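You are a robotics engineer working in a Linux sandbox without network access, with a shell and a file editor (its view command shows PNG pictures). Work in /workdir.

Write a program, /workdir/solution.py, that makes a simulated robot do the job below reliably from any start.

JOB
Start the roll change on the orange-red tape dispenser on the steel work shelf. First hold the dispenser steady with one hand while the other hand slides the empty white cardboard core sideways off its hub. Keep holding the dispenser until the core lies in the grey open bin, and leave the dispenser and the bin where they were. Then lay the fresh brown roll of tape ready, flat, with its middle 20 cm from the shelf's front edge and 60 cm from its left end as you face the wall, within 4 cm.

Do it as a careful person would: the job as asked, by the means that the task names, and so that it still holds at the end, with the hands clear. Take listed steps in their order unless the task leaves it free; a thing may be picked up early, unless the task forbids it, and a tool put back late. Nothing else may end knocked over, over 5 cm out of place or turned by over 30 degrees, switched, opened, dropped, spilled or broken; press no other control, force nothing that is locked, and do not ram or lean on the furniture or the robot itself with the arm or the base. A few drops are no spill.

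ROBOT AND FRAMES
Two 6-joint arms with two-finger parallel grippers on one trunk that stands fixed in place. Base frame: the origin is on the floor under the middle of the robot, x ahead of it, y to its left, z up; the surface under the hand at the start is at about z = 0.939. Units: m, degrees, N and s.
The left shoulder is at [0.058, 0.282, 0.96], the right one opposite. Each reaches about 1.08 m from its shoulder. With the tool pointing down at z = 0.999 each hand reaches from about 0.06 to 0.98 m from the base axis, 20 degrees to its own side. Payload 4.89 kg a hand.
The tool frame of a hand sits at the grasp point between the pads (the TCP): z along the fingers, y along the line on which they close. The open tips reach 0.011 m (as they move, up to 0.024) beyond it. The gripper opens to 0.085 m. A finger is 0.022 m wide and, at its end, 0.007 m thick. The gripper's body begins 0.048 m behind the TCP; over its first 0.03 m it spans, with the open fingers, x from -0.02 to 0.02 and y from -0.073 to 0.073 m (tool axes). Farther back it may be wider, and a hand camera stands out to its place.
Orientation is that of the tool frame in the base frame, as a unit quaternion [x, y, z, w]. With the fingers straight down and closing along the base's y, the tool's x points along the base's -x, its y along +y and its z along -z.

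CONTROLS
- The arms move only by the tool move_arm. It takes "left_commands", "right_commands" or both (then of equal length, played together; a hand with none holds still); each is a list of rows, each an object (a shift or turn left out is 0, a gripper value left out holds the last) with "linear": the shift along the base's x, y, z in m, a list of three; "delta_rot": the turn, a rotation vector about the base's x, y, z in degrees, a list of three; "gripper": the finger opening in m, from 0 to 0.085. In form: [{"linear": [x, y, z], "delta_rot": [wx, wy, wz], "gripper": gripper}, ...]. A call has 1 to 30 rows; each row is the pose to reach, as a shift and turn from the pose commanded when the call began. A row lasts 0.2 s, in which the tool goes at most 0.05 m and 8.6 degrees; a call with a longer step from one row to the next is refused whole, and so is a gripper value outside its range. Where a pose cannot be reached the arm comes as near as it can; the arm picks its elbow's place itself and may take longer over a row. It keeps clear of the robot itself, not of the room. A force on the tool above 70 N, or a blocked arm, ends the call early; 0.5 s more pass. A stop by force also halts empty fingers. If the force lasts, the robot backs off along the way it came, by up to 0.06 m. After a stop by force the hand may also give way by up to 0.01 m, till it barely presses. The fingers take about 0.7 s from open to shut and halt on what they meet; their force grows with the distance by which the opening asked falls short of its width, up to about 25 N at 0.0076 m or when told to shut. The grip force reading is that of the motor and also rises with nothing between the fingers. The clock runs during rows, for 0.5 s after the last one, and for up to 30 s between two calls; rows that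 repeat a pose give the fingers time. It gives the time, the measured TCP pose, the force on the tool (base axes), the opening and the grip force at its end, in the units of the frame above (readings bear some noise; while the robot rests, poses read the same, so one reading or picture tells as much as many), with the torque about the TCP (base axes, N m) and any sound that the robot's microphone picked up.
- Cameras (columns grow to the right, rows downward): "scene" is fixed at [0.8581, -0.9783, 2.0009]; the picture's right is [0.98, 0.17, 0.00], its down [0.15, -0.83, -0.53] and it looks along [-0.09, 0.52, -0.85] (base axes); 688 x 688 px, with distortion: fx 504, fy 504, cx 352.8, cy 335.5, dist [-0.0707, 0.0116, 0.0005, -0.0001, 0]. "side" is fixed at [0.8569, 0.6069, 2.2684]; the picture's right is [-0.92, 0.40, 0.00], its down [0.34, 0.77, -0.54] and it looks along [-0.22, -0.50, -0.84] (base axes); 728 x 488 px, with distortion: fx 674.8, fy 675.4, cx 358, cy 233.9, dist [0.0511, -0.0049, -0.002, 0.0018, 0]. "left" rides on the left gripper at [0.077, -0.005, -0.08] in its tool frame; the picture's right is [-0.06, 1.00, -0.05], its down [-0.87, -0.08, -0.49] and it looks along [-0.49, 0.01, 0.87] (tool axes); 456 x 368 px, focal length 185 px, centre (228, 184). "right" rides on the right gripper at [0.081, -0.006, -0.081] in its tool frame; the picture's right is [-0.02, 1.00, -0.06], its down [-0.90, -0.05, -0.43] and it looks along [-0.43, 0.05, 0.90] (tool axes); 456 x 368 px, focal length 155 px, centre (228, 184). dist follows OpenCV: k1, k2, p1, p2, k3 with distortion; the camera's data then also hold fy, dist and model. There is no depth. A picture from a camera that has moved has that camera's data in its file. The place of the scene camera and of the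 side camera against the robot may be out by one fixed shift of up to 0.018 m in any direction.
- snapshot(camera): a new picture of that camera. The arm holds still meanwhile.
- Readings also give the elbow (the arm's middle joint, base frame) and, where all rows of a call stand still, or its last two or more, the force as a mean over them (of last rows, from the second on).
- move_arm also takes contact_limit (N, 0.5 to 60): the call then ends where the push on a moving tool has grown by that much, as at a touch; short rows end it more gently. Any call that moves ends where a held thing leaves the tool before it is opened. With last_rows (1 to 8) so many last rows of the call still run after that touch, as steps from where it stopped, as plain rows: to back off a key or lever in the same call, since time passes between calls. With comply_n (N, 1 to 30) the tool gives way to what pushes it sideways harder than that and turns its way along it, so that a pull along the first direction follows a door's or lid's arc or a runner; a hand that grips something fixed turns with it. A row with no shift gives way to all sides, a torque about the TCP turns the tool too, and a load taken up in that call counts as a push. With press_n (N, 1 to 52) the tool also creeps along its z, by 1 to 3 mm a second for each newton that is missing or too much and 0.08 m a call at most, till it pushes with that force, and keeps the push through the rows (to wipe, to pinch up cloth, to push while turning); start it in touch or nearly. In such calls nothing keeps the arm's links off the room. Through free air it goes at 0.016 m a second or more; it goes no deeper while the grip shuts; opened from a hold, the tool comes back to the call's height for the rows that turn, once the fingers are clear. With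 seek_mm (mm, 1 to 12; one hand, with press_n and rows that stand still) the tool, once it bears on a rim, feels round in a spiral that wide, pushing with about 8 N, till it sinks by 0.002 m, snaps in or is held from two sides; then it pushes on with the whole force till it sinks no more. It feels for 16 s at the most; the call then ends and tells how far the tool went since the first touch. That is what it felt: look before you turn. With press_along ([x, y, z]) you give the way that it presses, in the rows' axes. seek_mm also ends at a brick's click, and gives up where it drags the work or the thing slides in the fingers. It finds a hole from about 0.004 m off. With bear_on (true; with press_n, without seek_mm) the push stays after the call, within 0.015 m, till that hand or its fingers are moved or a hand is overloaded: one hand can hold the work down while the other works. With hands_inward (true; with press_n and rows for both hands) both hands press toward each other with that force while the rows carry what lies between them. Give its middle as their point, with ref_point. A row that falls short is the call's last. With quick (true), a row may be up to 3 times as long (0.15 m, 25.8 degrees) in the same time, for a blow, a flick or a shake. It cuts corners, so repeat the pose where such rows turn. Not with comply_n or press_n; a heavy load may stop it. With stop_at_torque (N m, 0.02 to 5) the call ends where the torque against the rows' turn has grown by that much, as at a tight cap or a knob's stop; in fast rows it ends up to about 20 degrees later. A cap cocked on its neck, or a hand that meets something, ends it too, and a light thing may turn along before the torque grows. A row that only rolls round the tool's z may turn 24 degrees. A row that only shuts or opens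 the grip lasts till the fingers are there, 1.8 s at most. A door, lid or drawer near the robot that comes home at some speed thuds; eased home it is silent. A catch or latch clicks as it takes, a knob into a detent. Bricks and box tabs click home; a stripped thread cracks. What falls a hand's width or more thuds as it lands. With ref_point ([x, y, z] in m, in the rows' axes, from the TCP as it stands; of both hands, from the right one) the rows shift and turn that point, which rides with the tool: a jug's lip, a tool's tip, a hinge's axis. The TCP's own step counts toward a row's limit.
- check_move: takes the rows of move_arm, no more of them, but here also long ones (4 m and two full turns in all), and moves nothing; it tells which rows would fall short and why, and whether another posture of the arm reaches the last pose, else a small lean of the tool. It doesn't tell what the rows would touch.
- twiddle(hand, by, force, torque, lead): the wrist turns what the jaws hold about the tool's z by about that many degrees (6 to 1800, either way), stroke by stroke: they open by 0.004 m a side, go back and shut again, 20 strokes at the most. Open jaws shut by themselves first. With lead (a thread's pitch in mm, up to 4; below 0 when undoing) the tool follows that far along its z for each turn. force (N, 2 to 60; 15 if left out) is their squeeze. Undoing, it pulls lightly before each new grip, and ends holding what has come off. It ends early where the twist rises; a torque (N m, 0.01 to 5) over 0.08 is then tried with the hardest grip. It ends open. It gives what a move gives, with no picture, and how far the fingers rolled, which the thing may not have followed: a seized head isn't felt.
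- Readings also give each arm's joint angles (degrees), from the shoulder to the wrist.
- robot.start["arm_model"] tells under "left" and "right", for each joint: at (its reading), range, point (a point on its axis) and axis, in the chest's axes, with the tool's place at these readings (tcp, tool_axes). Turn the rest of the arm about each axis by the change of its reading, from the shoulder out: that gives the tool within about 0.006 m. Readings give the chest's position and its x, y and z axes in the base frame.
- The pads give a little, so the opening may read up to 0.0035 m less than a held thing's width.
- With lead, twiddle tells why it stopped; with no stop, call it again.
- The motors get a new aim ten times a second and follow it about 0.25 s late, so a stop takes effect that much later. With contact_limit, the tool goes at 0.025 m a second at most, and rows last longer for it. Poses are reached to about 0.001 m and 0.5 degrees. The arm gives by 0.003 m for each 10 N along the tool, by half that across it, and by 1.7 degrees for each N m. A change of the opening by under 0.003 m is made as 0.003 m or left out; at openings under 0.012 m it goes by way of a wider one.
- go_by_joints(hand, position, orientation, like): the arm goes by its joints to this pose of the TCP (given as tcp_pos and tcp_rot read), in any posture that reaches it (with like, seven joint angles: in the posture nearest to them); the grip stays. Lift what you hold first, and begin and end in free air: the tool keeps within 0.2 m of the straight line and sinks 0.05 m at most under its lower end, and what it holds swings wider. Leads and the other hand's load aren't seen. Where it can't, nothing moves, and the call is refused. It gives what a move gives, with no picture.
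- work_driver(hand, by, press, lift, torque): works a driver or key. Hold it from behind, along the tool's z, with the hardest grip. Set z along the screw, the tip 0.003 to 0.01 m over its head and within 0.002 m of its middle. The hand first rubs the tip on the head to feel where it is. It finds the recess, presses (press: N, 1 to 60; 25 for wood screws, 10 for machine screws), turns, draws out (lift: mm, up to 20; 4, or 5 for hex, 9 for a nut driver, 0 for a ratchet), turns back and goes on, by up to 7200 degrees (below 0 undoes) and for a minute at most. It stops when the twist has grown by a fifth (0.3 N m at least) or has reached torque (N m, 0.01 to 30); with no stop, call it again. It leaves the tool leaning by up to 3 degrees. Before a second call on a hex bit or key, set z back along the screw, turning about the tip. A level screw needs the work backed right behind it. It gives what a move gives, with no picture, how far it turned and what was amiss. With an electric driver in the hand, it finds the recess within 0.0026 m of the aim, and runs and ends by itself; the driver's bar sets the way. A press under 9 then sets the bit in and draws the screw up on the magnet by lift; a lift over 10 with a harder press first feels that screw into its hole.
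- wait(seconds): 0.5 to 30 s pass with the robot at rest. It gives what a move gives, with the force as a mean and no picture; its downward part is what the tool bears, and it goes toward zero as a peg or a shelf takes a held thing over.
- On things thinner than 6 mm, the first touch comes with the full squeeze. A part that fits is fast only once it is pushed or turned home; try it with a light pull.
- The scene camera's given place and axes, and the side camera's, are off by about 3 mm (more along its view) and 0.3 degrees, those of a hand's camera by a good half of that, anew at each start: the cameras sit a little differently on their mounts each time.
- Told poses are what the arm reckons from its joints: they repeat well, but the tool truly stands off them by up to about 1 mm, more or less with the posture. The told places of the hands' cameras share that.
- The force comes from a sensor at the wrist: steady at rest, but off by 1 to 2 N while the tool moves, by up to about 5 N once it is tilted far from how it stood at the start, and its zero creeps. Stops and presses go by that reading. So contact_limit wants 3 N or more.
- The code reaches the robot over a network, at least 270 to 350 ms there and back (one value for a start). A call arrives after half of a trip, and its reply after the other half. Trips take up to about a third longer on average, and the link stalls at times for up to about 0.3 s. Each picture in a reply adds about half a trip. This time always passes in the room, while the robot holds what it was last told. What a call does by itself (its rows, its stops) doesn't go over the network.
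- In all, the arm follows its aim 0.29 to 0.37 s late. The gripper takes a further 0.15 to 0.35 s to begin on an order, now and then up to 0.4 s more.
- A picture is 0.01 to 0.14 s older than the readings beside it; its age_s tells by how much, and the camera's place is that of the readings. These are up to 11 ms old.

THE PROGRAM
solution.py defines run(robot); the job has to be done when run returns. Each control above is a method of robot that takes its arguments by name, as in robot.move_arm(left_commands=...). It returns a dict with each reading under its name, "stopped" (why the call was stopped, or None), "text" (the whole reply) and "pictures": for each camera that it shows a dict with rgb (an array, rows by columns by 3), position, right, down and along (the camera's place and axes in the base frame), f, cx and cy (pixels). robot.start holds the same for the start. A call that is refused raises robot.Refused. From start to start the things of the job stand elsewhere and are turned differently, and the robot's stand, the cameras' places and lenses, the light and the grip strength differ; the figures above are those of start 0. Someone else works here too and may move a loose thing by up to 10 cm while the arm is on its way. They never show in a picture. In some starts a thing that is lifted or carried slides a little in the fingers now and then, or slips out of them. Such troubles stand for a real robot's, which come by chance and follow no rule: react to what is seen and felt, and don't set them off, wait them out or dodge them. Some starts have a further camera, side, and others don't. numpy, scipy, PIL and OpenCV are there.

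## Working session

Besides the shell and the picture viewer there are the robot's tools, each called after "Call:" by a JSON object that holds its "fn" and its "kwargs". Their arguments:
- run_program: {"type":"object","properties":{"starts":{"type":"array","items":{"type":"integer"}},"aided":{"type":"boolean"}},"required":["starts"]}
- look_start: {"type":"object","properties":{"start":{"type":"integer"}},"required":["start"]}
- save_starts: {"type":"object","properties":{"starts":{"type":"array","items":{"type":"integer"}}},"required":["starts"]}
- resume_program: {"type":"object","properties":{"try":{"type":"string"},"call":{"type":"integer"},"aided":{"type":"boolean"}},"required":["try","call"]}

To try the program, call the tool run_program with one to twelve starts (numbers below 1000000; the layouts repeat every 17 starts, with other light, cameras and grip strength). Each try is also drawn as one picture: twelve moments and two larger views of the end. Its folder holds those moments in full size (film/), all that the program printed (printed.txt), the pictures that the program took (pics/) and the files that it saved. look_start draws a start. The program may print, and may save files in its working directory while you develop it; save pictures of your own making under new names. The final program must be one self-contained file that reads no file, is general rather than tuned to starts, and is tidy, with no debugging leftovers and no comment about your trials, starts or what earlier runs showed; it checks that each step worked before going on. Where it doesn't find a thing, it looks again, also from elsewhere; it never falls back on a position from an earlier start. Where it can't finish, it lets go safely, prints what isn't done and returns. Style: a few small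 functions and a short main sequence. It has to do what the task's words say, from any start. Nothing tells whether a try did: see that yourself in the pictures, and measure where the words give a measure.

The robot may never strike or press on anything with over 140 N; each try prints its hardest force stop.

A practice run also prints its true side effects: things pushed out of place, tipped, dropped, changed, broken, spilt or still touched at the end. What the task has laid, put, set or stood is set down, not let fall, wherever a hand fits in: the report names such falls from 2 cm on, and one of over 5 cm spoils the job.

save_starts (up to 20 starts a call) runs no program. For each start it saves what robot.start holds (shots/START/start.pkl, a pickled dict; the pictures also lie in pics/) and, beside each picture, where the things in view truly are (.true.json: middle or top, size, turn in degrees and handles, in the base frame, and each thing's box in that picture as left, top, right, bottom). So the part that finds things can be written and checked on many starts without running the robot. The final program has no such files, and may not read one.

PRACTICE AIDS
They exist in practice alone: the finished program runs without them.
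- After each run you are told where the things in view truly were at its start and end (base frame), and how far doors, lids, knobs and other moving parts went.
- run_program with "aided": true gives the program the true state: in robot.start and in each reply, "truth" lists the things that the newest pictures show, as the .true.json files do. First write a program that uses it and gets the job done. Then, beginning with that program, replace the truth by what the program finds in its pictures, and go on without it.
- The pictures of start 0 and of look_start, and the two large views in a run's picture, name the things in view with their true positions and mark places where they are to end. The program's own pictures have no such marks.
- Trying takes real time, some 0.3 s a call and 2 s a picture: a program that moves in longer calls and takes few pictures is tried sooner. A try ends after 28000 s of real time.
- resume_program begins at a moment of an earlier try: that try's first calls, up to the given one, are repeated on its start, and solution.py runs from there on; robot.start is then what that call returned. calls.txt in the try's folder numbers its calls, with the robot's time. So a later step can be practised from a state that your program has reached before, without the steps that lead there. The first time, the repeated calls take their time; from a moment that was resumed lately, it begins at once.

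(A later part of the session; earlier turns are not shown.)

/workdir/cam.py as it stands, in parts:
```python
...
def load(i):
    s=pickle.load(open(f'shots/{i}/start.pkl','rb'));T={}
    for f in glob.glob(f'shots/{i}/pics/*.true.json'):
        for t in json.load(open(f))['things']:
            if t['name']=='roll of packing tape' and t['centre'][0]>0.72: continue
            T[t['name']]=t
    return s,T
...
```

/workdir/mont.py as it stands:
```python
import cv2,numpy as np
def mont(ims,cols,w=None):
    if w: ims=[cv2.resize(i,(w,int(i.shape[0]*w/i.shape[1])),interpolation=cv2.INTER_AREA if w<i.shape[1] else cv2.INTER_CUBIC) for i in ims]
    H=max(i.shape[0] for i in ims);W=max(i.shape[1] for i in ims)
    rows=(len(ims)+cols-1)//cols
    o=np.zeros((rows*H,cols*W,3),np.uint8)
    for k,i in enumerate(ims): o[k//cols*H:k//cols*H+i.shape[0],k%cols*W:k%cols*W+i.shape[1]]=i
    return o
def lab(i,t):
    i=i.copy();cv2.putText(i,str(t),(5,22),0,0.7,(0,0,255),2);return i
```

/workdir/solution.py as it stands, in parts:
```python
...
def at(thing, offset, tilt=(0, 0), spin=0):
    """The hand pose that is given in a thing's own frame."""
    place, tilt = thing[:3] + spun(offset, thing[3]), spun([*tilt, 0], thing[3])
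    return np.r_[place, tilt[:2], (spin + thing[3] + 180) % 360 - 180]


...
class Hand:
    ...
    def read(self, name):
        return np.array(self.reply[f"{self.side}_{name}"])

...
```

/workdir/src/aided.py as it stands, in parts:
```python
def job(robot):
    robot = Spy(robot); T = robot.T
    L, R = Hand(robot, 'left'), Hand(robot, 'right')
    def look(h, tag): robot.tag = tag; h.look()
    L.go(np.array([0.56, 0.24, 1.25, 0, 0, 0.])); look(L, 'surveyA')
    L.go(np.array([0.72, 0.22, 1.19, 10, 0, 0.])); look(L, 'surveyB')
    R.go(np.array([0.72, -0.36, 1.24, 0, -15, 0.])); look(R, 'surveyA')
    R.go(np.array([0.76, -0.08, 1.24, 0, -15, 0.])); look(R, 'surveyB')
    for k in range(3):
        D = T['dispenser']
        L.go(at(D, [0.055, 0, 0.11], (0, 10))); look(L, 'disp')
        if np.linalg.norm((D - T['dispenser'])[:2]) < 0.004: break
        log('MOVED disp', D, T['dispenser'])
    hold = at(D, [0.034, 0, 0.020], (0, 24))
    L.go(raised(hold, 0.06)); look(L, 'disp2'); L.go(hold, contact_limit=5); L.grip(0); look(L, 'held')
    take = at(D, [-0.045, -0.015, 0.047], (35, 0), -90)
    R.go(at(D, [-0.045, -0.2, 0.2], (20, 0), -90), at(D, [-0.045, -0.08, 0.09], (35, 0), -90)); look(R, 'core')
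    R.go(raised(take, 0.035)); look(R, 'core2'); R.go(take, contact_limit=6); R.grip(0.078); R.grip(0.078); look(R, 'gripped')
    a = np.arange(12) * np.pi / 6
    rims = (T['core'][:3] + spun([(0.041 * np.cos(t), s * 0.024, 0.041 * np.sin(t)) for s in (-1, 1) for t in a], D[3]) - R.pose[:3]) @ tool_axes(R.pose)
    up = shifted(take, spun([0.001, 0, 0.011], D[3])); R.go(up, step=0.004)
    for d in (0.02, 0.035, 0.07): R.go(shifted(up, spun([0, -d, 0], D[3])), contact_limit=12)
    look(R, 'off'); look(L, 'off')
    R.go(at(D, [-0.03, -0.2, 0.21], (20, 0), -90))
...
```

```bash
cd /workdir && for s in 0 3 4; do echo == $s; grep RESULT runs/008_start$s/log.txt; cut -c1-170 runs/008_start$s/log.txt | tail -27 | grep -v snap| cut -d' ' -f1,2,8- ; done
```

```text
== 0
RESULT 34 24 14.2000000000001 [0.1, 0.2, 0.9] [0.06, 0.0, 0.05]
RESULT 34 16 13.2000000000001 [-0.2, 1.1, 0.9] [-0.1, -0.01, 0.07]
RESULT 34 8 14.600000000000056 [-0.2, 0.5, 0.2] [-0.04, -0.05, 0.04]
RESULT 26 24 14.30000000000009 [0.3, 0.3, 0.9] [0.01, 0.0, 0.05]
RESULT 26 32 16.800000000000036 [-0.3, 0.0, 0.7] [0.07, -0.09, 0.04]
RESULT 42 14 12.800000000000033 [-0.2, 0.2, 0.5] [0.01, -0.01, 0.04]
22 l e [-0.2, -0.1, -0.5] F [-0.3, 0.3, 1.2] w 0.0851 0.1  
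23 l e [0.1, 0.0, 0.3] F [-0.2, 0.3, 0.9] w 0.0792 24.9  
25 r e [-0.1, 0.1, -0.2] F [0.9, 0.9, -0.5] w 0.0851 0.1  
26 r e [-0.5, 0.2, -0.2] F [0.4, 1.4, -1.2] w 0.0851 0.0  
27 r e [0.6, 0.2, 0.4] F [0.5, 0.9, -0.8] w 0.0851 0.0  
28 r e [-0.2, 0.0, 0.0] F [-0.5, 0.6, -0.5] w 0.0808 5.6  
29 r e [0.1, 0.0, 0.0] F [-0.7, 1.0, -0.8] w 0.0808 5.8  
30 r e [-0.1, -0.5, -0.3] F [-0.6, 1.2, -2.4] w 0.0808 5.4  
31 r e [-0.4, 0.3, 0.5] F [0.1, 1.2, -1.3] w 0.0808 5.6  
32 r e [0.8, -0.1, -0.1] F [0.4, 1.6, -0.8] w 0.0808 6.4  
33 r e [-0.9, -0.0, -0.2] F [0.8, 1.6, -1.6] w 0.0808 5.5  
ask 0.0745
34 r e [0.1, 0.0, -0.1] F [0.9, 1.8, -1.6] w 0.0799 14.7  
35 r e [0.0, 0.0, 0.0] F [0.8, 1.6, -1.5] w 0.0799 14.8  
ask 0.071
36 r e [0.0, 0.0, -0.1] F [0.7, 1.5, -1.7] w 0.0796 23.0  
37 r e [0.0, 0.0, 0.0] F [0.8, 1.6, -1.7] w 0.0796 22.4  
ask 0.0675
38 r e [0.0, 0.0, 0.0] F [0.8, 1.6, -1.6] w 0.0792 22.7  
39 r e [0.0, 0.0, 0.0] F [0.8, 1.3, -1.7] w 0.0792 22.7  
ask 0.064
40 r e [0.0, 0.0, 0.0] F [0.6, 1.6, -1.6] w 0.0792 22.5  
41 r e [0.0, 0.0, 0.0] F [0.7, 1.7, -1.5] w 0.0792 22.9  
ask 0.06
42 r e [0.0, 0.0, 0.0] F [0.6, 1.6, -1.6] w 0.0792 22.5  
43 r e [0.0, 0.0, 0.0] F [0.7, 1.5, -1.6] w 0.0792 22.9  
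== 3
RESULT 34 24 17.100000000000115 [-1.3, 0.0, -0.6] [0.02, -0.13, 0.02]
RESULT 34 16 14.30000000000009 [-1.4, 0.4, -0.6] [-0.02, -0.16, 0.02]
RESULT 34 8 17.000000000000124 [-0.4, 0.3, 0.1] [-0.03, -0.07, 0.01]
RESULT 26 24 17.800000000000036 [-2.1, -0.1, -0.2] [0.07, -0.22, 0.02]
RESULT 26 32 21.400000000000084 [-2.0, -0.6, -0.5] [0.12, -0.19, -0.01]
RESULT 42 14 13.500000000000068 [-1.3, 0.1, 0.9] [0.01, -0.19, 0.02]
22 l e [-0.0, 0.5, 0.0] F [-1.9, 0.3, -0.6] w 0.0852 0.0  
23 l e [0.1, 0.0, 0.3] F [-1.5, 0.3, 0.2] w 0.0789 81.3  
25 r e [-0.4, -0.1, -0.2] F [1.1, -0.7, -0.4] w 0.0852 0.0  
26 r e [-0.0, -0.4, 0.5] F [1.4, 0.3, -0.6] w 0.0852 0.1  
27 r e [-0.2, 0.0, 0.0] F [1.4, 0.1, -0.2] w 0.0852 0.1  
28 r e [0.1, 0.0, 0.3] F [1.0, 0.3, -0.1] w 0.0816 22.0  
29 r e [0.0, 0.0, 0.0] F [1.1, 0.3, -0.1] w 0.0816 21.5  
30 r e [-0.2, 0.6, -1.0] F [-0.5, -0.2, -1.4] w 0.0801 11.5  
31 r e [0.0, -0.4, 0.5] F [-0.4, 0.5, -1.0] w 0.0801 11.4  
32 r e [0.9, 0.1, 0.2] F [0.8, -1.1, 0.3] w 0.0801 11.9  
33 r e [-0.3, 0.2, -0.7] F [1.0, 0.6, -1.1] w 0.0801 11.0  
ask 0.0745
34 r e [0.0, 0.0, -0.2] F [0.6, -0.5, -0.8] w 0.0771 22.0  
35 r e [0.0, 0.0, 0.0] F [0.2, -0.3, -1.0] w 0.0771 21.6  
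ask 0.071
36 r e [0.0, 0.0, 0.0] F [0.6, -0.4, -0.7] w 0.0744 25.5  {'heard': 'crack'}
37 r e [0.0, 0.0, 0.0] F [0.5, -0.3, -0.6] w 0.0744 25.5  
ask 0.0675
38 r e [0.1, 0.0, 0.5] F [0.9, 0.1, -0.9] w 0.0717 28.8  
39 r e [-0.1, 0.0, 0.0] F [0.8, 0.0, -0.7] w 0.0717 29.2  
ask 0.064
40 r e [0.1, 0.0, -0.1] F [0.8, -0.1, -0.9] w 0.0681 26.1  
41 r e [0.0, 0.0, 0.0] F [0.8, -0.1, -0.5] w 0.0681 26.7  
ask 0.06
42 r e [0.0, 0.0, 0.0] F [0.6, -0.1, -1.0] w 0.0645 36.9  
43 r e [0.0, 0.0, 0.0] F [1.0, 0.0, -0.8] w 0.0645 36.9  
== 4
RESULT 34 24 14.700000000000045 [0.8, -0.2, -0.1] [0.03, 0.09, -0.02]
RESULT 34 16 13.600000000000056 [0.7, -0.8, -0.1] [0.1, 0.11, -0.03]
RESULT 34 8 15.200000000000102 [0.6, -0.9, -0.3] [0.11, 0.08, -0.02]
RESULT 26 24 16.50000000000007 [0.7, -0.9, -0.4] [0.1, 0.09, -0.08]
RESULT 26 32 16.40000000000008 [0.9, -0.4, -1.1] [0.05, 0.15, -0.03]
RESULT 42 14 39.50000000000009 [0.5, -0.1, -0.9] [0.0, 0.09, -0.02]
22 l e [0.2, 0.3, 0.1] F [0.7, -0.3, -1.2] w 0.085 0.0  
23 l e [0.1, 0.0, 0.4] F [0.1, -0.1, 2.2] w 0.0792 65.7  
25 r e [-0.4, 0.4, 0.5] F [0.4, -1.1, -0.6] w 0.085 0.1  
26 r e [-0.2, -0.5, -0.6] F [0.4, -1.3, -0.8] w 0.085 0.0  
27 r e [-0.1, -0.3, 0.4] F [0.1, -0.9, -0.3] w 0.085 0.0  
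28 r e [0.3, 0.8, 0.3] F [-1.2, -1.1, 2.4] w 0.0815 25.2  
29 r e [0.0, -0.1, 0.0] F [-0.7, -1.2, 2.6] w 0.0815 25.3  
30 r e [-0.1, -0.6, -0.8] F [-1.8, -1.2, -1.1] w 0.0796 14.0  
31 r e [0.1, 0.6, 0.6] F [-1.5, -0.9, -0.5] w 0.0796 14.6  
32 r e [0.3, -0.2, -0.4] F [0.6, -0.8, -0.7] w 0.0796 14.0  
33 r e [-0.0, -0.0, 0.2] F [0.4, -0.6, -0.7] w 0.0796 13.8  
ask 0.0745
34 r e [-0.2, 0.0, -0.2] F [0.3, -0.8, -0.6] w 0.076 10.9  
35 r e [0.0, -0.1, 0.0] F [0.1, -0.7, -0.7] w 0.076 10.6  
ask 0.071
36 r e [0.0, 0.0, 0.0] F [0.1, -0.9, -0.9] w 0.0733 20.3  
37 r e [-0.1, 0.0, 0.0] F [0.2, -0.9, -0.7] w 0.0733 20.6  
ask 0.0675
38 r e [-0.1, 0.0, 0.0] F [0.3, -0.7, -1.0] w 0.0694 12.9  
39 r e [-0.1, 0.0, 0.0] F [0.1, -0.8, -0.8] w 0.0694 13.2  
ask 0.064
40 r e [-0.3, 0.1, 0.0] F [0.3, -0.8, -0.7] w 0.0659 14.8  
41 r e [0.0, 0.0, 0.0] F [0.6, -0.7, -1.0] w 0.0659 15.4  
ask 0.06
42 r e [0.8, 0.0, -0.1] F [0.2, -0.9, -0.8] w 0.062 9.5  
43 r e [0.0, 0.0, 0.0] F [0.2, -0.8, -0.7] w 0.062 9.7  
```

```bash
cd /workdir && cat > ds.py <<'EOF'
import pickle,glob,cv2,numpy as np
from mont import *
def ld(f):
    d=pickle.load(open(f,'rb'));p=d['p'];p['rgb']=cv2.imdecode(p['rgb'],1);d['f']=f;return d
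def bgr(p,g=1.2): return np.clip(p['rgb'][:,:,::-1]*float(g),0,255).astype(np.uint8).copy()
if __name__=='__main__':
    import sys
    fs=[f for pat in sys.argv[1].split(',') for f in sorted(glob.glob('runs/'+pat+'*.pkl'))]
    cv2.imwrite('v/a.png',mont([lab(bgr(ld(f)['p']),f[5:8]+' '+f.split('start')[1][:-4]) for f in fs],int(sys.argv[2]),int(sys.argv[3])))
EOF
python ds.py '007_start[0134]/*survey' 4 456
```

```text
(no output)
```

View /workdir/v/a.png

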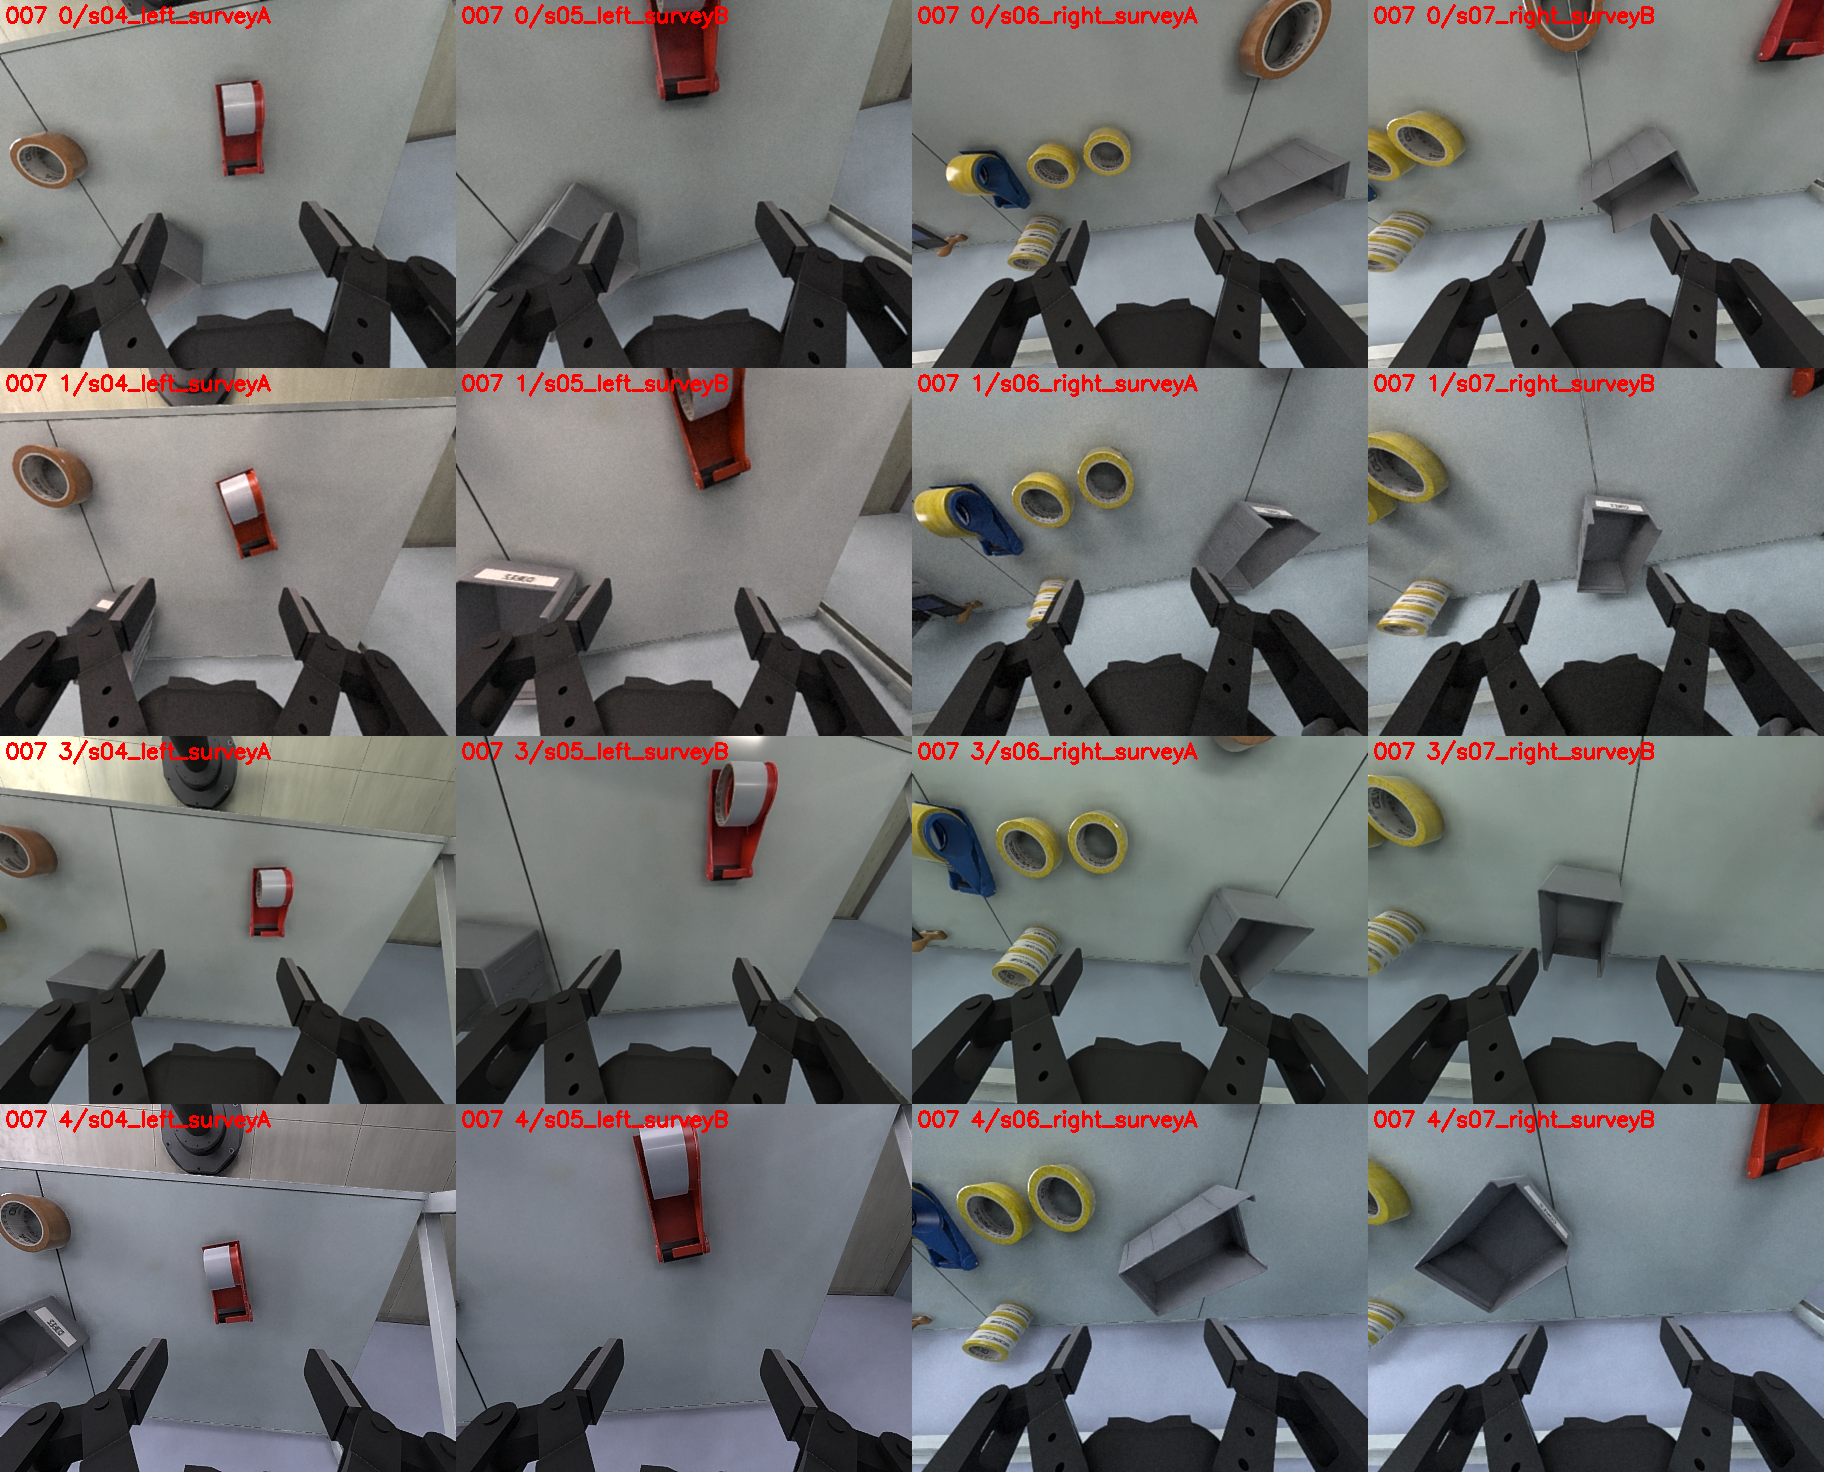

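```bash
cd /workdir && python - <<'EOF'
s=open('src/aided.py').read()
s=s.replace("hold = at(D, [0.034, 0, 0.020], (0, 24))","hold = at(D, [0.033, 0, 0.025], (0, 21))")
s=s.replace("[-0.045, -0.015, 0.047]","[-0.045, -0.015, 0.045]")
s=s.replace("np.array([0.56, 0.24, 1.25, 0, 0, 0.])","np.array([0.52, 0.22, 1.26, 0, 0, 0.])").replace("np.array([0.72, 0.22, 1.19, 10, 0, 0.])","np.array([0.60, 0.30, 1.15, 15, 15, 0.])")
s=s.replace("    take = at(D,","    D = T['dispenser']\n    take = at(D,")
open('src/aided.py','w').write(s)
EOF
cat src/{head,motion,plan,dev,aided}.py > solution.py
```

```text
(no output)
```

Call:
{"fn": "run_program", "kwargs": {"starts": [17,6,7,8], "aided": true}}

```text
start 17: the program ran to its end; ended at 108 s after 57 calls; force stops 0; side effects: none; picture: runs/009_start17/film.png
truly, at the start (base frame, m): tape dispenser middle [0.577, 0.274, 0.963], turned -88.0 degrees; empty tape core middle [0.532, 0.268, 0.983], turned 2.0 degrees; core bin top [0.917, 0.027, 0.943], turned 38.0 degrees; roll of packing tape middle [0.604, -0.109, 0.963], turned -69.0 degrees; front work shelf top [0.569, -0.39, 0.939], turned -84.0 degrees; right hub arm middle [0.552, 0.29, 0.984], turned to -0.0 degrees (shut 0.0, open 42.0); right tape roller middle [0.66, 0.278, 0.955], turned to 0.0 degrees (shut 0.0, open 360.0); brown tape end middle [0.628, -0.063, 0.963], turned to 0.0 degrees (shut 0.0, open 110.0); tape end middle [0.645, -0.076, 0.963], turned to -0.0 degrees (shut 0.0, open 110.0); tape end middle [0.654, -0.095, 0.963], turned to -0.0 degrees (shut 0.0, open 110.0)
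truly, at the end (base frame, m): tape dispenser middle [0.577, 0.275, 0.963], turned -88.0 degrees; empty tape core middle [0.904, 0.024, 0.967], turned -122.0 degrees; core bin top [0.917, 0.027, 0.943], turned 39.0 degrees; roll of packing tape middle [0.603, 0.046, 0.963], turned -69.0 degrees; front work shelf top [0.569, -0.39, 0.939], turned -84.0 degrees; brown tape end middle [0.626, 0.093, 0.963], turned to 0.0 degrees (shut 0.0, open 110.0); tape end middle [0.653, 0.06, 0.963], turned to -0.0 degrees (shut 0.0, open 110.0); right hub arm middle [0.552, 0.29, 0.984], turned to -0.0 degrees (shut 0.0, open 42.0); right tape roller middle [0.66, 0.278, 0.955], turned to 0.0 degrees (shut 0.0, open 360.0); core bin middle [0.917, 0.027, 1.002], turned 39.0 degrees
truly, parts that move: right hub arm turns from 0 (shut) to 42 (open) degrees: -0 at the start, -0 to 4 on the way, -0 at the end; right tape roller turns from 0 (shut) to 360 (open) degrees: 0 at the start, 0 to 0 on the way, 0 at the end; brown tape end turns from 0 (shut) to 110 (open) degrees: 0 at the start, 0 to 0 on the way, 0 at the end; tape end turns from 0 (shut) to 110 (open) degrees: -0 at the start, -0 to -0 on the way, -0 at the end; tape end turns from 0 (shut) to 110 (open) degrees: -0 at the start, -0 to -0 on the way, -0 at the end; tape end turns from 0 (shut) to 110 (open) degrees: 0 at the start, 0 to 0 on the way, 0 at the end; tape end turns from 0 (shut) to 110 (open) degrees: -0 at the start, -0 to -0 on the way, -0 at the end; tape end turns from 0 (shut) to 110 (open) degrees: 0 at the start, 0 to 0 on the way, 0 at the end

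start 6: the program ran to its end; ended at 117 s after 59 calls; force stops 0; side effects: new roll was pushed out of place; new roll was pushed out of place; picture: runs/009_start6/film.png
truly, at the start (base frame, m): tape dispenser middle [0.576, 0.241, 0.973], turned -90.0 degrees; empty tape core middle [0.531, 0.237, 0.993], turned -1.0 degrees; core bin top [0.988, -0.227, 0.953], turned 148.0 degrees; roll of packing tape middle [0.638, -0.206, 0.973], turned -56.0 degrees; front work shelf top [0.592, -0.431, 0.949], turned -84.0 degrees; right hub arm middle [0.551, 0.258, 0.994], turned to -0.0 degrees (shut 0.0, open 42.0); tape end middle [0.676, -0.242, 0.973], turned to 0.0 degrees (shut 0.0, open 110.0); right tape roller middle [0.659, 0.241, 0.965], turned to 0.0 degrees (shut 0.0, open 360.0)
truly, at the end (base frame, m): tape dispenser middle [0.576, 0.241, 0.973], turned -91.0 degrees; empty tape core middle [0.993, -0.233, 0.994], turned 8.0 degrees; core bin top [0.988, -0.227, 0.953], turned 148.0 degrees; roll of packing tape middle [0.573, -0.167, 0.973], turned -41.0 degrees; front work shelf top [0.592, -0.431, 0.949], turned -84.0 degrees; roll of packing tape middle [0.626, 0.005, 0.973], turned -134.0 degrees; tape end middle [0.599, -0.039, 0.973], turned to 0.0 degrees (shut 0.0, open 110.0); tape end middle [0.641, -0.045, 0.973], turned to 0.0 degrees (shut 0.0, open 110.0); tape end middle [0.66, -0.034, 0.973], turned to 0.0 degrees (shut 0.0, open 110.0); tape end middle [0.673, -0.017, 0.973], turned to 0.0 degrees (shut 0.0, open 110.0); right tape end middle [0.678, 0.004, 0.973], turned to 0.1 degrees (shut 0.0, open 110.0); left tape end middle [0.703, -0.014, 0.973], turned to 0.0 degrees (shut 0.0, open 110.0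); tape end middle [0.716, 0.004, 0.973], turned to 0.0 degrees (shut 0.0, open 110.0); right hub arm middle [0.551, 0.257, 0.994], turned to -0.0 degrees (shut 0.0, open 42.0); roll of packing tape middle [0.751, -0.034, 0.973], turned 25.0 degrees; tape end middle [0.619, -0.192, 0.973], turned to -0.0 degrees (shut 0.0, open 110.0)
truly, parts that move: right hub arm turns from 0 (shut) to 42 (open) degrees: -0 at the start, -0 to 4.1 on the way, -0 at the end; tape end turns from 0 (shut) to 110 (open) degrees: 0 at the start, 0 to 0 on the way, 0 at the end; right tape roller turns from 0 (shut) to 360 (open) degrees: 0 at the start, 0 to 0 on the way, 0 at the end; left tape end turns from 0 (shut) to 110 (open) degrees: -0 at the start, -0 to -0 on the way, 0 at the end; tape end turns from 0 (shut) to 110 (open) degrees: 0 at the start, 0 to 0 on the way, 0 at the end; right tape end turns from 0 (shut) to 110 (open) degrees: 0 at the start, 0 to 0.1 on the way, 0.1 at the end; tape end turns from 0 (shut) to 110 (open) degrees: 0 at the start, 0 to 0 on the way, 0 at the end; tape end turns from 0 (shut) to 110 (open) degrees: -0 at the start, -0 to -0 on the way, -0 at the end

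start 7: the program ran to its end; ended at 116 s after 58 calls; force stops 0; side effects: none; picture: runs/009_start7/film.png
truly, at the start (base frame, m): tape dispenser middle [0.595, 0.254, 0.969], turned -72.0 degrees; empty tape core middle [0.553, 0.236, 0.989], turned 17.0 degrees; core bin top [0.931, -0.154, 0.949], turned -64.0 degrees; roll of packing tape middle [0.46, -0.136, 0.969], turned -95.0 degrees; front work shelf top [0.539, -0.418, 0.945], turned -89.0 degrees; tape end middle [0.51, -0.124, 0.969], turned to -0.0 degrees (shut 0.0, open 110.0); right hub arm middle [0.567, 0.262, 0.99], turned to -0.0 degrees (shut 0.0, open 42.0); roll of packing tape middle [0.644, -0.472, 0.969], turned 111.0 degrees; right tape roller middle [0.674, 0.279, 0.961], turned to 0.0 degrees (shut 0.0, open 360.0)
truly, at the end (base frame, m): tape dispenser middle [0.595, 0.255, 0.969], turned -72.0 degrees; empty tape core middle [0.909, -0.153, 0.989], turned -111.0 degrees; roll of packing tape middle [0.61, 0.013, 0.969], turned -95.0 degrees; front work shelf top [0.539, -0.418, 0.945], turned -89.0 degrees; tape end middle [0.661, 0.025, 0.969], turned to -0.0 degrees (shut 0.0, open 110.0); right hub arm middle [0.566, 0.263, 0.99], turned to -0.0 degrees (shut 0.0, open 42.0); right tape roller middle [0.673, 0.281, 0.961], turned to -0.1 degrees (shut 0.0, open 360.0); core bin middle [0.931, -0.154, 1.007], turned -64.0 degrees
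truly, parts that move: tape end turns from 0 (shut) to 110 (open) degrees: -0 at the start, -0 to -0 on the way, -0 at the end; right hub arm turns from 0 (shut) to 42 (open) degrees: -0 at the start, -0 to 4.2 on the way, -0 at the end; right tape roller turns from 0 (shut) to 360 (open) degrees: 0 at the start, -0.1 to 0 on the way, -0.1 at the end; brown tape end turns from 0 (shut) to 110 (open) degrees: -0 at the start, -0 to -0 on the way, -0 at the end; tape end turns from 0 (shut) to 110 (open) degrees: -0 at the start, -0 to -0 on the way, -0 at the end; tape end turns from 0 (shut) to 110 (open) degrees: -0 at the start, -0 to -0 on the way, -0 at the end; tape end turns from 0 (shut) to 110 (open) degrees: 0 at the start, 0 to 0 on the way, 0 at the end; tape end turns from 0 (shut) to 110 (open) degrees: 0 at the start, 0 to 0 on the way, 0 at the end

start 8: the program ran to its end; ended at 117 s after 62 calls; force stops 0; side effects: none; picture: runs/009_start8/film.png
truly, at the start (base frame, m): tape dispenser middle [0.586, 0.288, 0.972], turned -103.0 degrees; empty tape core middle [0.541, 0.294, 0.992], turned -13.0 degrees; roll of packing tape middle [0.537, -0.252, 0.972], turned -55.0 degrees; front work shelf top [0.55, -0.382, 0.948], turned -88.0 degrees; right hub arm middle [0.565, 0.309, 0.993], turned to -0.0 degrees (shut 0.0, open 42.0); right tape roller middle [0.667, 0.269, 0.964], turned to 0.0 degrees (shut 0.0, open 360.0); tape end middle [0.583, -0.227, 0.972], turned to -0.0 degrees (shut 0.0, open 110.0)
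truly, at the end (base frame, m): tape dispenser middle [0.586, 0.288, 0.972], turned -103.0 degrees; empty tape core middle [0.947, -0.136, 0.993], turned -3.0 degrees; roll of packing tape middle [0.537, -0.252, 0.972], turned -55.0 degrees; front work shelf top [0.55, -0.382, 0.948], turned -88.0 degrees; right hub arm middle [0.565, 0.309, 0.993], turned to -0.0 degrees (shut 0.0, open 42.0); right tape roller middle [0.666, 0.269, 0.964], turned to 0.0 degrees (shut 0.0, open 360.0); brown tape end middle [0.549, -0.201, 0.972], turned to 0.0 degrees (shut 0.0, open 110.0); core bin middle [0.927, -0.16, 1.011], turned 137.0 degrees
truly, parts that move: right hub arm turns from 0 (shut) to 42 (open) degrees: -0 at the start, -0 to 4.3 on the way, -0 at the end; right tape roller turns from 0 (shut) to 360 (open) degrees: 0 at the start, 0 to 0 on the way, 0 at the end; tape end turns from 0 (shut) to 110 (open) degrees: -0 at the start, -0 to 35.3 on the way, -0 at the end; blue hub arm turns from 0 (shut) to 42 (open) degrees: 1.6 at the start, 1.6 to 1.6 on the way, 1.6 at the end; tape end turns from 0 (shut) to 110 (open) degrees: -0 at the start, -0 to -0 on the way, -0 at the end; tape end turns from 0 (shut) to 110 (open) degrees: 0 at the start, 0 to 0 on the way, 0 at the end; tape end turns from 0 (shut) to 110 (open) degrees: 0 at the start, 0 to 0 on the way, 0 at the end; tape end turns from 0 (shut) to 110 (open) degrees: -0 at the start, -0 to -0 on the way, -0 at the end
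```

```bash
cd /workdir && for s in 17 6 7 8; do echo == $s; grep -A40 plan runs/009_start$s/log.txt | grep -v snap | cut -c1-200; done | head -120;  python ds.py '009_start*/*overbin,009_start*/*inbin,009_start*/*binned,009_start[68]/*roll2' 4 456
```

```text
== 17
plan [0.9557, -0.023, 1.1466, 15.9892, -39.2752, 41.1924] [0.9111, 0.0415, 0.9966, 1.8345, -22.8272, 41.1924] 0.010013682072501681
31 r 52.7 23 [0.9555, -0.0228, 1.1464] e [-0.2, 0.2, -0.2] F [-0.1, -0.1, 0.7] w 0.0799 7.8  
33 r 61.3 5 [0.9103, 0.0425, 0.9961] e [1.5, -2.2, 7.0] F [0.5, -0.8, 0.9] w 0.0796 6.8 stopped in row 5 (right hand): the force on the tool changed by as much as was asked; the commanded pose now lie
core [0.907, 0.036, 0.987, -177.0] 144
35 r 64.3 6 [0.9104, 0.0423, 0.9962] e [0.1, -0.2, 0.1] F [0.5, -0.4, 0.9] w 0.0853 0.1  
36 r 67.0 9 [0.9556, -0.023, 1.1464] e [-0.1, -0.0, -0.2] F [1.2, 0.0, 0.5] w 0.0853 0.0  
core [0.904, 0.024, 0.967, -122.0] 180 bin [0.917, 0.027, 0.9395, 38.0] [0.917, 0.027, 0.9395, 39.0]
38 l 70.0 6 [0.6101, 0.2748, 0.9646] e [0.0, -0.1, 0.0] F [-0.3, -0.6, 0.0] w 0.0853 0.1  
39 l 71.7 4 [0.61, 0.2754, 1.0441] e [0.0, 0.2, -0.1] F [-0.7, 0.0, -0.9] w 0.0853 0.0  
40 l 73.7 5 [0.5771, 0.2747, 1.2193] e [0.1, -0.3, 0.1] F [-0.8, 0.3, 0.0] w 0.0853 0.0  
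41 r 76.8 11 [0.5998, -0.2004, 1.219] e [-0.6, -0.4, 0.7] F [0.7, 0.4, -0.5] w 0.0853 0.1  
43 r 80.6 12 [0.585, -0.1385, 1.0589] e [1.0, 0.5, -0.3] F [-0.5, 0.4, 1.1] w 0.0853 0.1  
45 r 82.8 4 [0.558, -0.1093, 1.0243] e [-0.5, -0.3, 0.1] F [0.9, -0.9, 0.5] w 0.0853 0.0  
46 r 85.6 6 [0.5581, -0.1092, 1.0244] e [0.1, 0.1, 0.1] F [0.7, -0.6, 0.2] w 0.0452 0.0  
47 r 88.3 2 [0.5584, -0.1089, 0.9792] e [-0.1, 0.1, 0.0] F [0.2, 0.3, 0.2] w 0.0452 0.1  
48 r 91.2 6 [0.5583, -0.1089, 0.9791] e [-0.1, 0.0, -0.1] F [0.2, 0.3, 0.3] w 0.0163 51.9  
49 r 92.9 3 [0.5588, -0.1087, 1.0195] e [0.3, 0.3, 0.3] F [0.1, 0.3, -1.8] w 0.0163 52.1  
50 r 95.3 7 [0.558, 0.046, 1.0187] e [-0.1, -0.0, -0.3] F [-0.3, -0.7, -2.1] w 0.0163 51.6  
52 r 98.7 2 [0.5581, 0.0458, 0.9792] e [-0.0, -0.2, 5.2] F [-0.4, 0.1, -1.6] w 0.0163 51.8 stopped in row 2 (right hand): the force on the tool changed by as much as was asked; the commanded pose now 
53 r 101.4 6 [0.5582, 0.0459, 0.9794] e [0.1, 0.1, 0.2] F [0.1, 0.4, -0.2] w 0.0456 0.1  
54 r 102.9 3 [0.558, 0.0459, 1.0386] e [-0.1, -0.1, -0.4] F [-0.6, 0.5, -0.7] w 0.0456 0.0  
55 r 105.7 6 [0.558, 0.0459, 1.0386] e [0.0, 0.0, 0.0] F [-0.6, 0.1, -0.8] w 0.0853 0.1  
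56 r 107.2 3 [0.558, 0.046, 1.1293] e [-0.1, -0.0, 0.3] F [0.2, 0.5, -0.5] w 0.0853 0.1  
roll [0.603, 0.046, 0.9392, -69.0] [0.6036, 0.046, 0.939, 0.0]
== 6
plan [0.977, -0.27, 1.1512, 21.0168, -23.0397, -73.7345] [0.9855, -0.2286, 1.0012, 22.7067, -12.3038, -73.7345] 0.015368259326511903
31 r 54.1 14 [0.9771, -0.2696, 1.1523] e [0.1, 0.4, 1.1] F [0.6, 0.8, -0.5] w 0.0805 9.2  
33 r 62.2 5 [0.9851, -0.2286, 1.0028] e [-0.8, -2.1, 9.1] F [0.7, 0.3, 0.9] w 0.0805 9.1 stopped in row 5 (right hand): the force on the tool changed by as much as was asked; the commanded pose now li
core [0.984, -0.22, 0.999, 97.0] 105
35 r 65.3 6 [0.9851, -0.2287, 1.0028] e [0.0, -0.1, 0.0] F [0.7, 0.2, 0.7] w 0.0851 0.1  
36 r 67.8 8 [0.9768, -0.2706, 1.1511] e [-0.2, -0.6, -0.1] F [0.7, 0.7, -0.6] w 0.0851 0.2  
core [0.993, -0.233, 0.994, 8.0] 90 bin [0.988, -0.227, 0.949, 148.0] [0.988, -0.227, 0.9495, 148.0]
38 l 71.0 6 [0.6096, 0.241, 0.9743] e [-0.1, 0.0, 0.0] F [-0.3, -0.3, -1.0] w 0.0851 0.0  
39 l 72.8 4 [0.6088, 0.241, 1.0541] e [-0.2, 0.0, -0.1] F [-0.3, -0.4, -1.2] w 0.0851 0.1  
40 l 74.8 5 [0.5756, 0.2417, 1.2292] e [-0.4, 0.7, 0.0] F [0.1, 0.0, -0.7] w 0.0851 0.0  
41 r 78.6 14 [0.5998, -0.1997, 1.2294] e [-0.3, 0.2, 0.1] F [0.4, 0.3, 0.1] w 0.0851 0.0  
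43 r 82.5 12 [0.6184, -0.2357, 1.0695] e [0.4, 0.3, 0.3] F [0.1, 0.2, 0.6] w 0.0851 0.1  
MOVED roll [0.638, -0.206, 0.9492, -0.0] [0.817, -0.552, 0.9492, -134.0]
45 r 86.2 10 [0.797, -0.5827, 1.0686] e [0.0, -0.7, -0.6] F [0.6, 0.1, 0.2] w 0.0851 0.1  
47 r 88.6 4 [0.7714, -0.5515, 1.0346] e [-0.1, 0.5, 0.4] F [0.5, 0.4, 0.8] w 0.0851 0.1  
48 r 91.4 6 [0.7717, -0.5518, 1.0341] e [0.3, -0.3, -0.5] F [0.2, 0.4, 0.8] w 0.0451 0.1  
49 r 94.2 2 [0.7717, -0.5515, 0.9896] e [0.2, 0.5, 0.4] F [-0.1, 0.0, 0.5] w 0.0451 0.0  
50 r 97.0 6 [0.7717, -0.5515, 0.9897] e [0.0, 0.0, 0.1] F [-0.1, 0.8, 1.5] w 0.0161 60.5  
51 r 98.6 3 [0.7709, -0.5525, 1.0288] e [-0.6, -0.5, -0.4] F [0.1, 0.3, -2.3] w 0.0161 59.7  
52 r 104.4 24 [0.5809, 0.0051, 1.0295] e [-0.2, 0.1, 0.5] F [-0.1, 0.3, -1.7] w 0.0161 59.6  
54 r 107.8 2 [0.5815, 0.0054, 0.9896] e [0.4, 0.4, 5.6] F [-0.5, 0.0, -1.5] w 0.0161 59.6 stopped in row 2 (right hand): the force on the tool changed by as much as was asked; the commanded pose now l
55 r 110.5 6 [0.5814, 0.0054, 0.9896] e [-0.1, 0.0, 0.0] F [0.0, -0.1, 0.8] w 0.0451 0.1  
56 r 112.0 3 [0.581, 0.0045, 1.0491] e [-0.1, -0.5, 0.1] F [0.1, 0.2, 0.1] w 0.0451 0.0  
57 r 114.8 6 [0.581, 0.0043, 1.0491] e [0.0, -0.2, 0.0] F [0.2, 0.4, 0.2] w 0.0851 0.1  
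58 r 116.5 3 [0.5815, 0.0052, 1.1393] e [0.4, 0.2, 0.3] F [0.1, -0.1, 0.0] w 0.0851 0.1  
roll [0.751, -0.034, 0.9492, 25.0] [0.6266, 0.005, 0.949, 0.0]
== 7
plan [0.9383, -0.1373, 1.1504, 9.5838, -28.1951, 156.723] [0.921, -0.1619, 1.0004, 3.3497, -14.0764, 156.723] 0.016264384207405995
31 r 54.6 30 [0.8669, -0.093, 1.1517] e [0.1, -0.1, 0.2] F [-0.6, 0.3, 1.0] w 0.0804 9.9  
32 r 57.4 9 [0.9382, -0.1374, 1.1498] e [-0.2, -0.0, -0.8] F [-1.0, 0.7, 2.1] w 0.0804 9.5  
34 r 65.2 5 [0.9212, -0.162, 1.0008] e [1.1, 1.1, 7.9] F [-0.7, 0.1, 0.7] w 0.0804 8.3 stopped in row 5 (right hand): the force on the tool changed by as much as was asked; the commanded pose now lies
core [0.93, -0.165, 0.997, -76.0] 112
36 r 68.3 6 [0.9212, -0.1614, 1.0014] e [0.0, 0.6, 0.6] F [-0.5, -0.1, 0.8] w 0.0852 0.2  
37 r 70.9 8 [0.9385, -0.1373, 1.1498] e [0.2, 0.0, -0.6] F [-0.6, 0.5, 1.5] w 0.0852 0.1  
core [0.909, -0.153, 0.989, -111.0] 90 bin [0.931, -0.154, 0.9445, -64.0] [0.931, -0.154, 0.9445, -64.0]
39 l 74.0 6 [0.6265, 0.2645, 0.97] e [-0.1, 0.1, 0.0] F [-1.0, -0.1, 0.2] w 0.0852 0.1  
40 l 76.0 5 [0.6265, 0.2645, 1.0504] e [0.1, 0.3, 0.2] F [-0.9, -0.2, 0.0] w 0.0852 0.1  
41 l 78.0 5 [0.5947, 0.2549, 1.2252] e [-0.3, -0.1, 0.0] F [0.0, -0.4, 0.0] w 0.0852 0.0  
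42 r 84.4 27 [0.5997, -0.1999, 1.2256] e [-0.3, 0.1, 0.3] F [-0.2, 0.6, -0.6] w 0.0852 0.0  
44 r 88.3 12 [0.44, -0.1665, 1.0652] e [0.0, -0.5, 0.0] F [0.0, 0.5, -0.1] w 0.0852 0.1  
46 r 90.6 4 [0.4146, -0.1357, 1.03] e [0.1, 0.3, -0.2] F [0.4, 0.0, 0.3] w 0.0852 0.0  
47 r 93.4 6 [0.4147, -0.1357, 1.03] e [0.1, 0.0, 0.0] F [0.2, 0.1, 0.2] w 0.0451 0.1  
48 r 96.2 2 [0.4143, -0.1358, 0.9852] e [-0.2, 0.2, 0.0] F [-0.2, 0.2, 0.0] w 0.0451 0.0  
49 r 99.0 6 [0.4144, -0.1358, 0.9852] e [0.1, 0.0, 0.0] F [-0.8, 0.3, 1.4] w 0.0163 48.2  
50 r 100.6 3 [0.4143, -0.1359, 1.0252] e [-0.2, 0.1, 0.0] F [0.1, 0.0, -2.8] w 0.0163 47.6  
51 r 103.4 9 [0.5661, 0.0134, 1.0243] e [0.1, 0.1, -0.7] F [0.2, 0.4, -2.0] w 0.0163 47.6  
53 r 106.8 2 [0.566, 0.0133, 0.9853] e [0.0, -0.0, 5.3] F [-0.1, 0.2, -1.7] w 0.0163 47.7 stopped in row 2 (right hand): the force on the tool changed by as much as was asked; the commanded pose now l
54 r 109.6 6 [0.566, 0.0134, 0.9856] e [0.0, 0.1, 0.3] F [-0.3, -0.1, 0.4] w 0.0456 0.1  
55 r 111.2 3 [0.5658, 0.013, 1.0446] e [-0.2, -0.3, -0.4] F [-0.6, 0.3, -0.7] w 0.0456 0.1  
56 r 114.0 6 [0.5658, 0.0129, 1.0451] e [0.0, -0.1, 0.5] F [-0.5, 0.4, -0.4] w 0.0852 0.1  
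57 r 115.6 3 [0.5657, 0.013, 1.1344] e [-0.3, -0.3, -0.6] F [-0.7, 0.4, 0.1] w 0.0852 0.1  
roll [0.61, 0.013, 0.9452, -95.0] [0.6115, 0.0133, 0.945, 0.0]
== 8
plan [0.8786, -0.2267, 1.1502, 14.9039, -29.4437, -84.8356] [0.9462, -0.1368, 1.0002, 19.008, -14.8866, -84.8356] 0.01520612436442055
31 r 51.1 13 [0.8792, -0.2261, 1.1511] e [0.6, 0.6, 0.9] F [-0.5, 1.5, 1.0] w 0.0793 9.8  
33 r 60.5 5 [0.9476, -0.1347, 0.997] e [-2.0, -2.4, 4.3] F [-0.4, 1.3, 0.6] w 0.0793 9.2 stopped in row 5 (right hand): the force on the tool changed by as much as was asked; the commanded pose now li
core [0.947, -0.122, 0.998, 56.0] 107
35 r 63.5 6 [0.9475, -0.1349, 0.9971] e [-0.1, -0.2, 0.1] F [-0.3, 1.4, 0.6] w 0.0853 0.1  
36 r 66.4 10 [0.8785, -0.2266, 1.15] e [-0.1, 0.1, -0.2] F [0.0, 1.7, 0.1] w 0.0853 0.1  
core [0.947, -0.136, 0.993, -3.0] 90 bin [0.927, -0.16, 0.9485, 137.0] [0.927, -0.16, 0.9485, 137.0]
38 l 69.4 6 [0.6182, 0.2806, 0.9729] e [0.0, 0.0, 0.1] F [-0.4, -0.7, 0.6] w 0.0853 0.1  
39 l 71.3 5 [0.6182, 0.2804, 1.0539] e [0.0, -0.2, 0.7] F [-0.2, -0.6, 0.0] w 0.0853 0.1  
40 l 73.3 5 [0.5861, 0.2887, 1.2279] e [0.1, 0.7, -0.3] F [0.1, 0.1, 0.0] w 0.0853 0.0  
41 r 77.4 16 [0.5999, -0.2004, 1.2285] e [-0.2, -0.6, 0.3] F [0.0, 0.1, -0.6] w 0.0853 0.1  
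43 r 81.2 12 [0.5168, -0.2818, 1.0685] e [-0.2, 0.2, 0.3] F [-0.5, 0.0, -0.2] w 0.0853 0.0  
MOVED roll [0.537, -0.252, 0.9482, -0.0] [0.715, -0.571, 0.9482, -138.0]
45 r 84.6 10 [0.6947, -0.6017, 1.0679] e [-0.3, -0.7, -0.3] F [-0.1, 0.5, -0.4] w 0.0853 0.3  
MOVED roll [0.715, -0.571, 0.9482, -0.0] [1.06, -0.718, 1.02, -136.0]
47 r 87.1 10 [0.8561, -0.6692, 1.101] e [-183.9, 78.8, -39.0] F [0.2, -0.1, -0.5] w 0.0853 0.0  
49 r 88.7 5 [0.8578, -0.6698, 1.0998] e [-156.7, 48.2, -5.2] F [-0.4, -0.3, -0.4] w 0.0853 0.0  
50 r 91.4 6 [0.8575, -0.6697, 1.1003] e [-0.3, 0.1, 0.5] F [-0.3, 0.1, -0.3] w 0.0452 0.3  
51 r 92.6 5 [0.8592, -0.67, 1.0983] e [-155.3, 48.0, 38.3] F [-0.5, 0.3, -0.6] w 0.0452 0.0  
52 r 95.3 6 [0.859, -0.6699, 1.0987] e [-0.2, 0.1, 0.4] F [-0.8, 0.3, -0.4] w 0.0 69.3  
53 r 96.4 11 [0.8605, -0.6708, 1.0977] e [-154.0, 47.2, -2.3] F [-0.2, -0.4, -0.2] w 0.0 69.7  
54 r 103.3 30 [0.5873, 0.0058, 1.0324] e [-0.3, 0.4, 0.0] F [-0.3, 0.0, -1.2] w 0.0 69.5  
55 r 104.7 2 [0.5691, 0.0504, 1.0286] e [-0.0, -0.5, 0.6] F [-0.2, -0.5, -0.3] w 0.0 69.9  
57 r 107.9 2 [0.5693, 0.0505, 0.9833] e [-0.1, -0.0, 0.3] F [-0.5, -0.1, -0.6] w 0.0 69.3  
58 r 110.6 6 [0.5693, 0.0504, 0.9833] e [0.0, -0.1, 0.0] F [-0.5, -0.1, -0.5] w 0.0447 0.0  
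59 r 112.4 4 [0.57, 0.0506, 1.0477] e [0.6, 0.1, -0.3] F [-0.3, 0.1, -1.2] w 0.0447 0.1  
60 r 115.1 6 [0.57, 0.0506, 1.0477] e [0.0, 0.0, 0.0] F [-0.1, -0.1, -1.1] w 0.0848 0.0  
61 r 116.6 3 [0.5687, 0.0501, 1.1383] e [-0.7, -0.4, 0.3] F [-0.1, -0.1, -0.6] w 0.0848 0.1  
roll [0.537, -0.252, 0.9482, -55.0] [0.6149, 0.0505, 0.948, 0.0]
```

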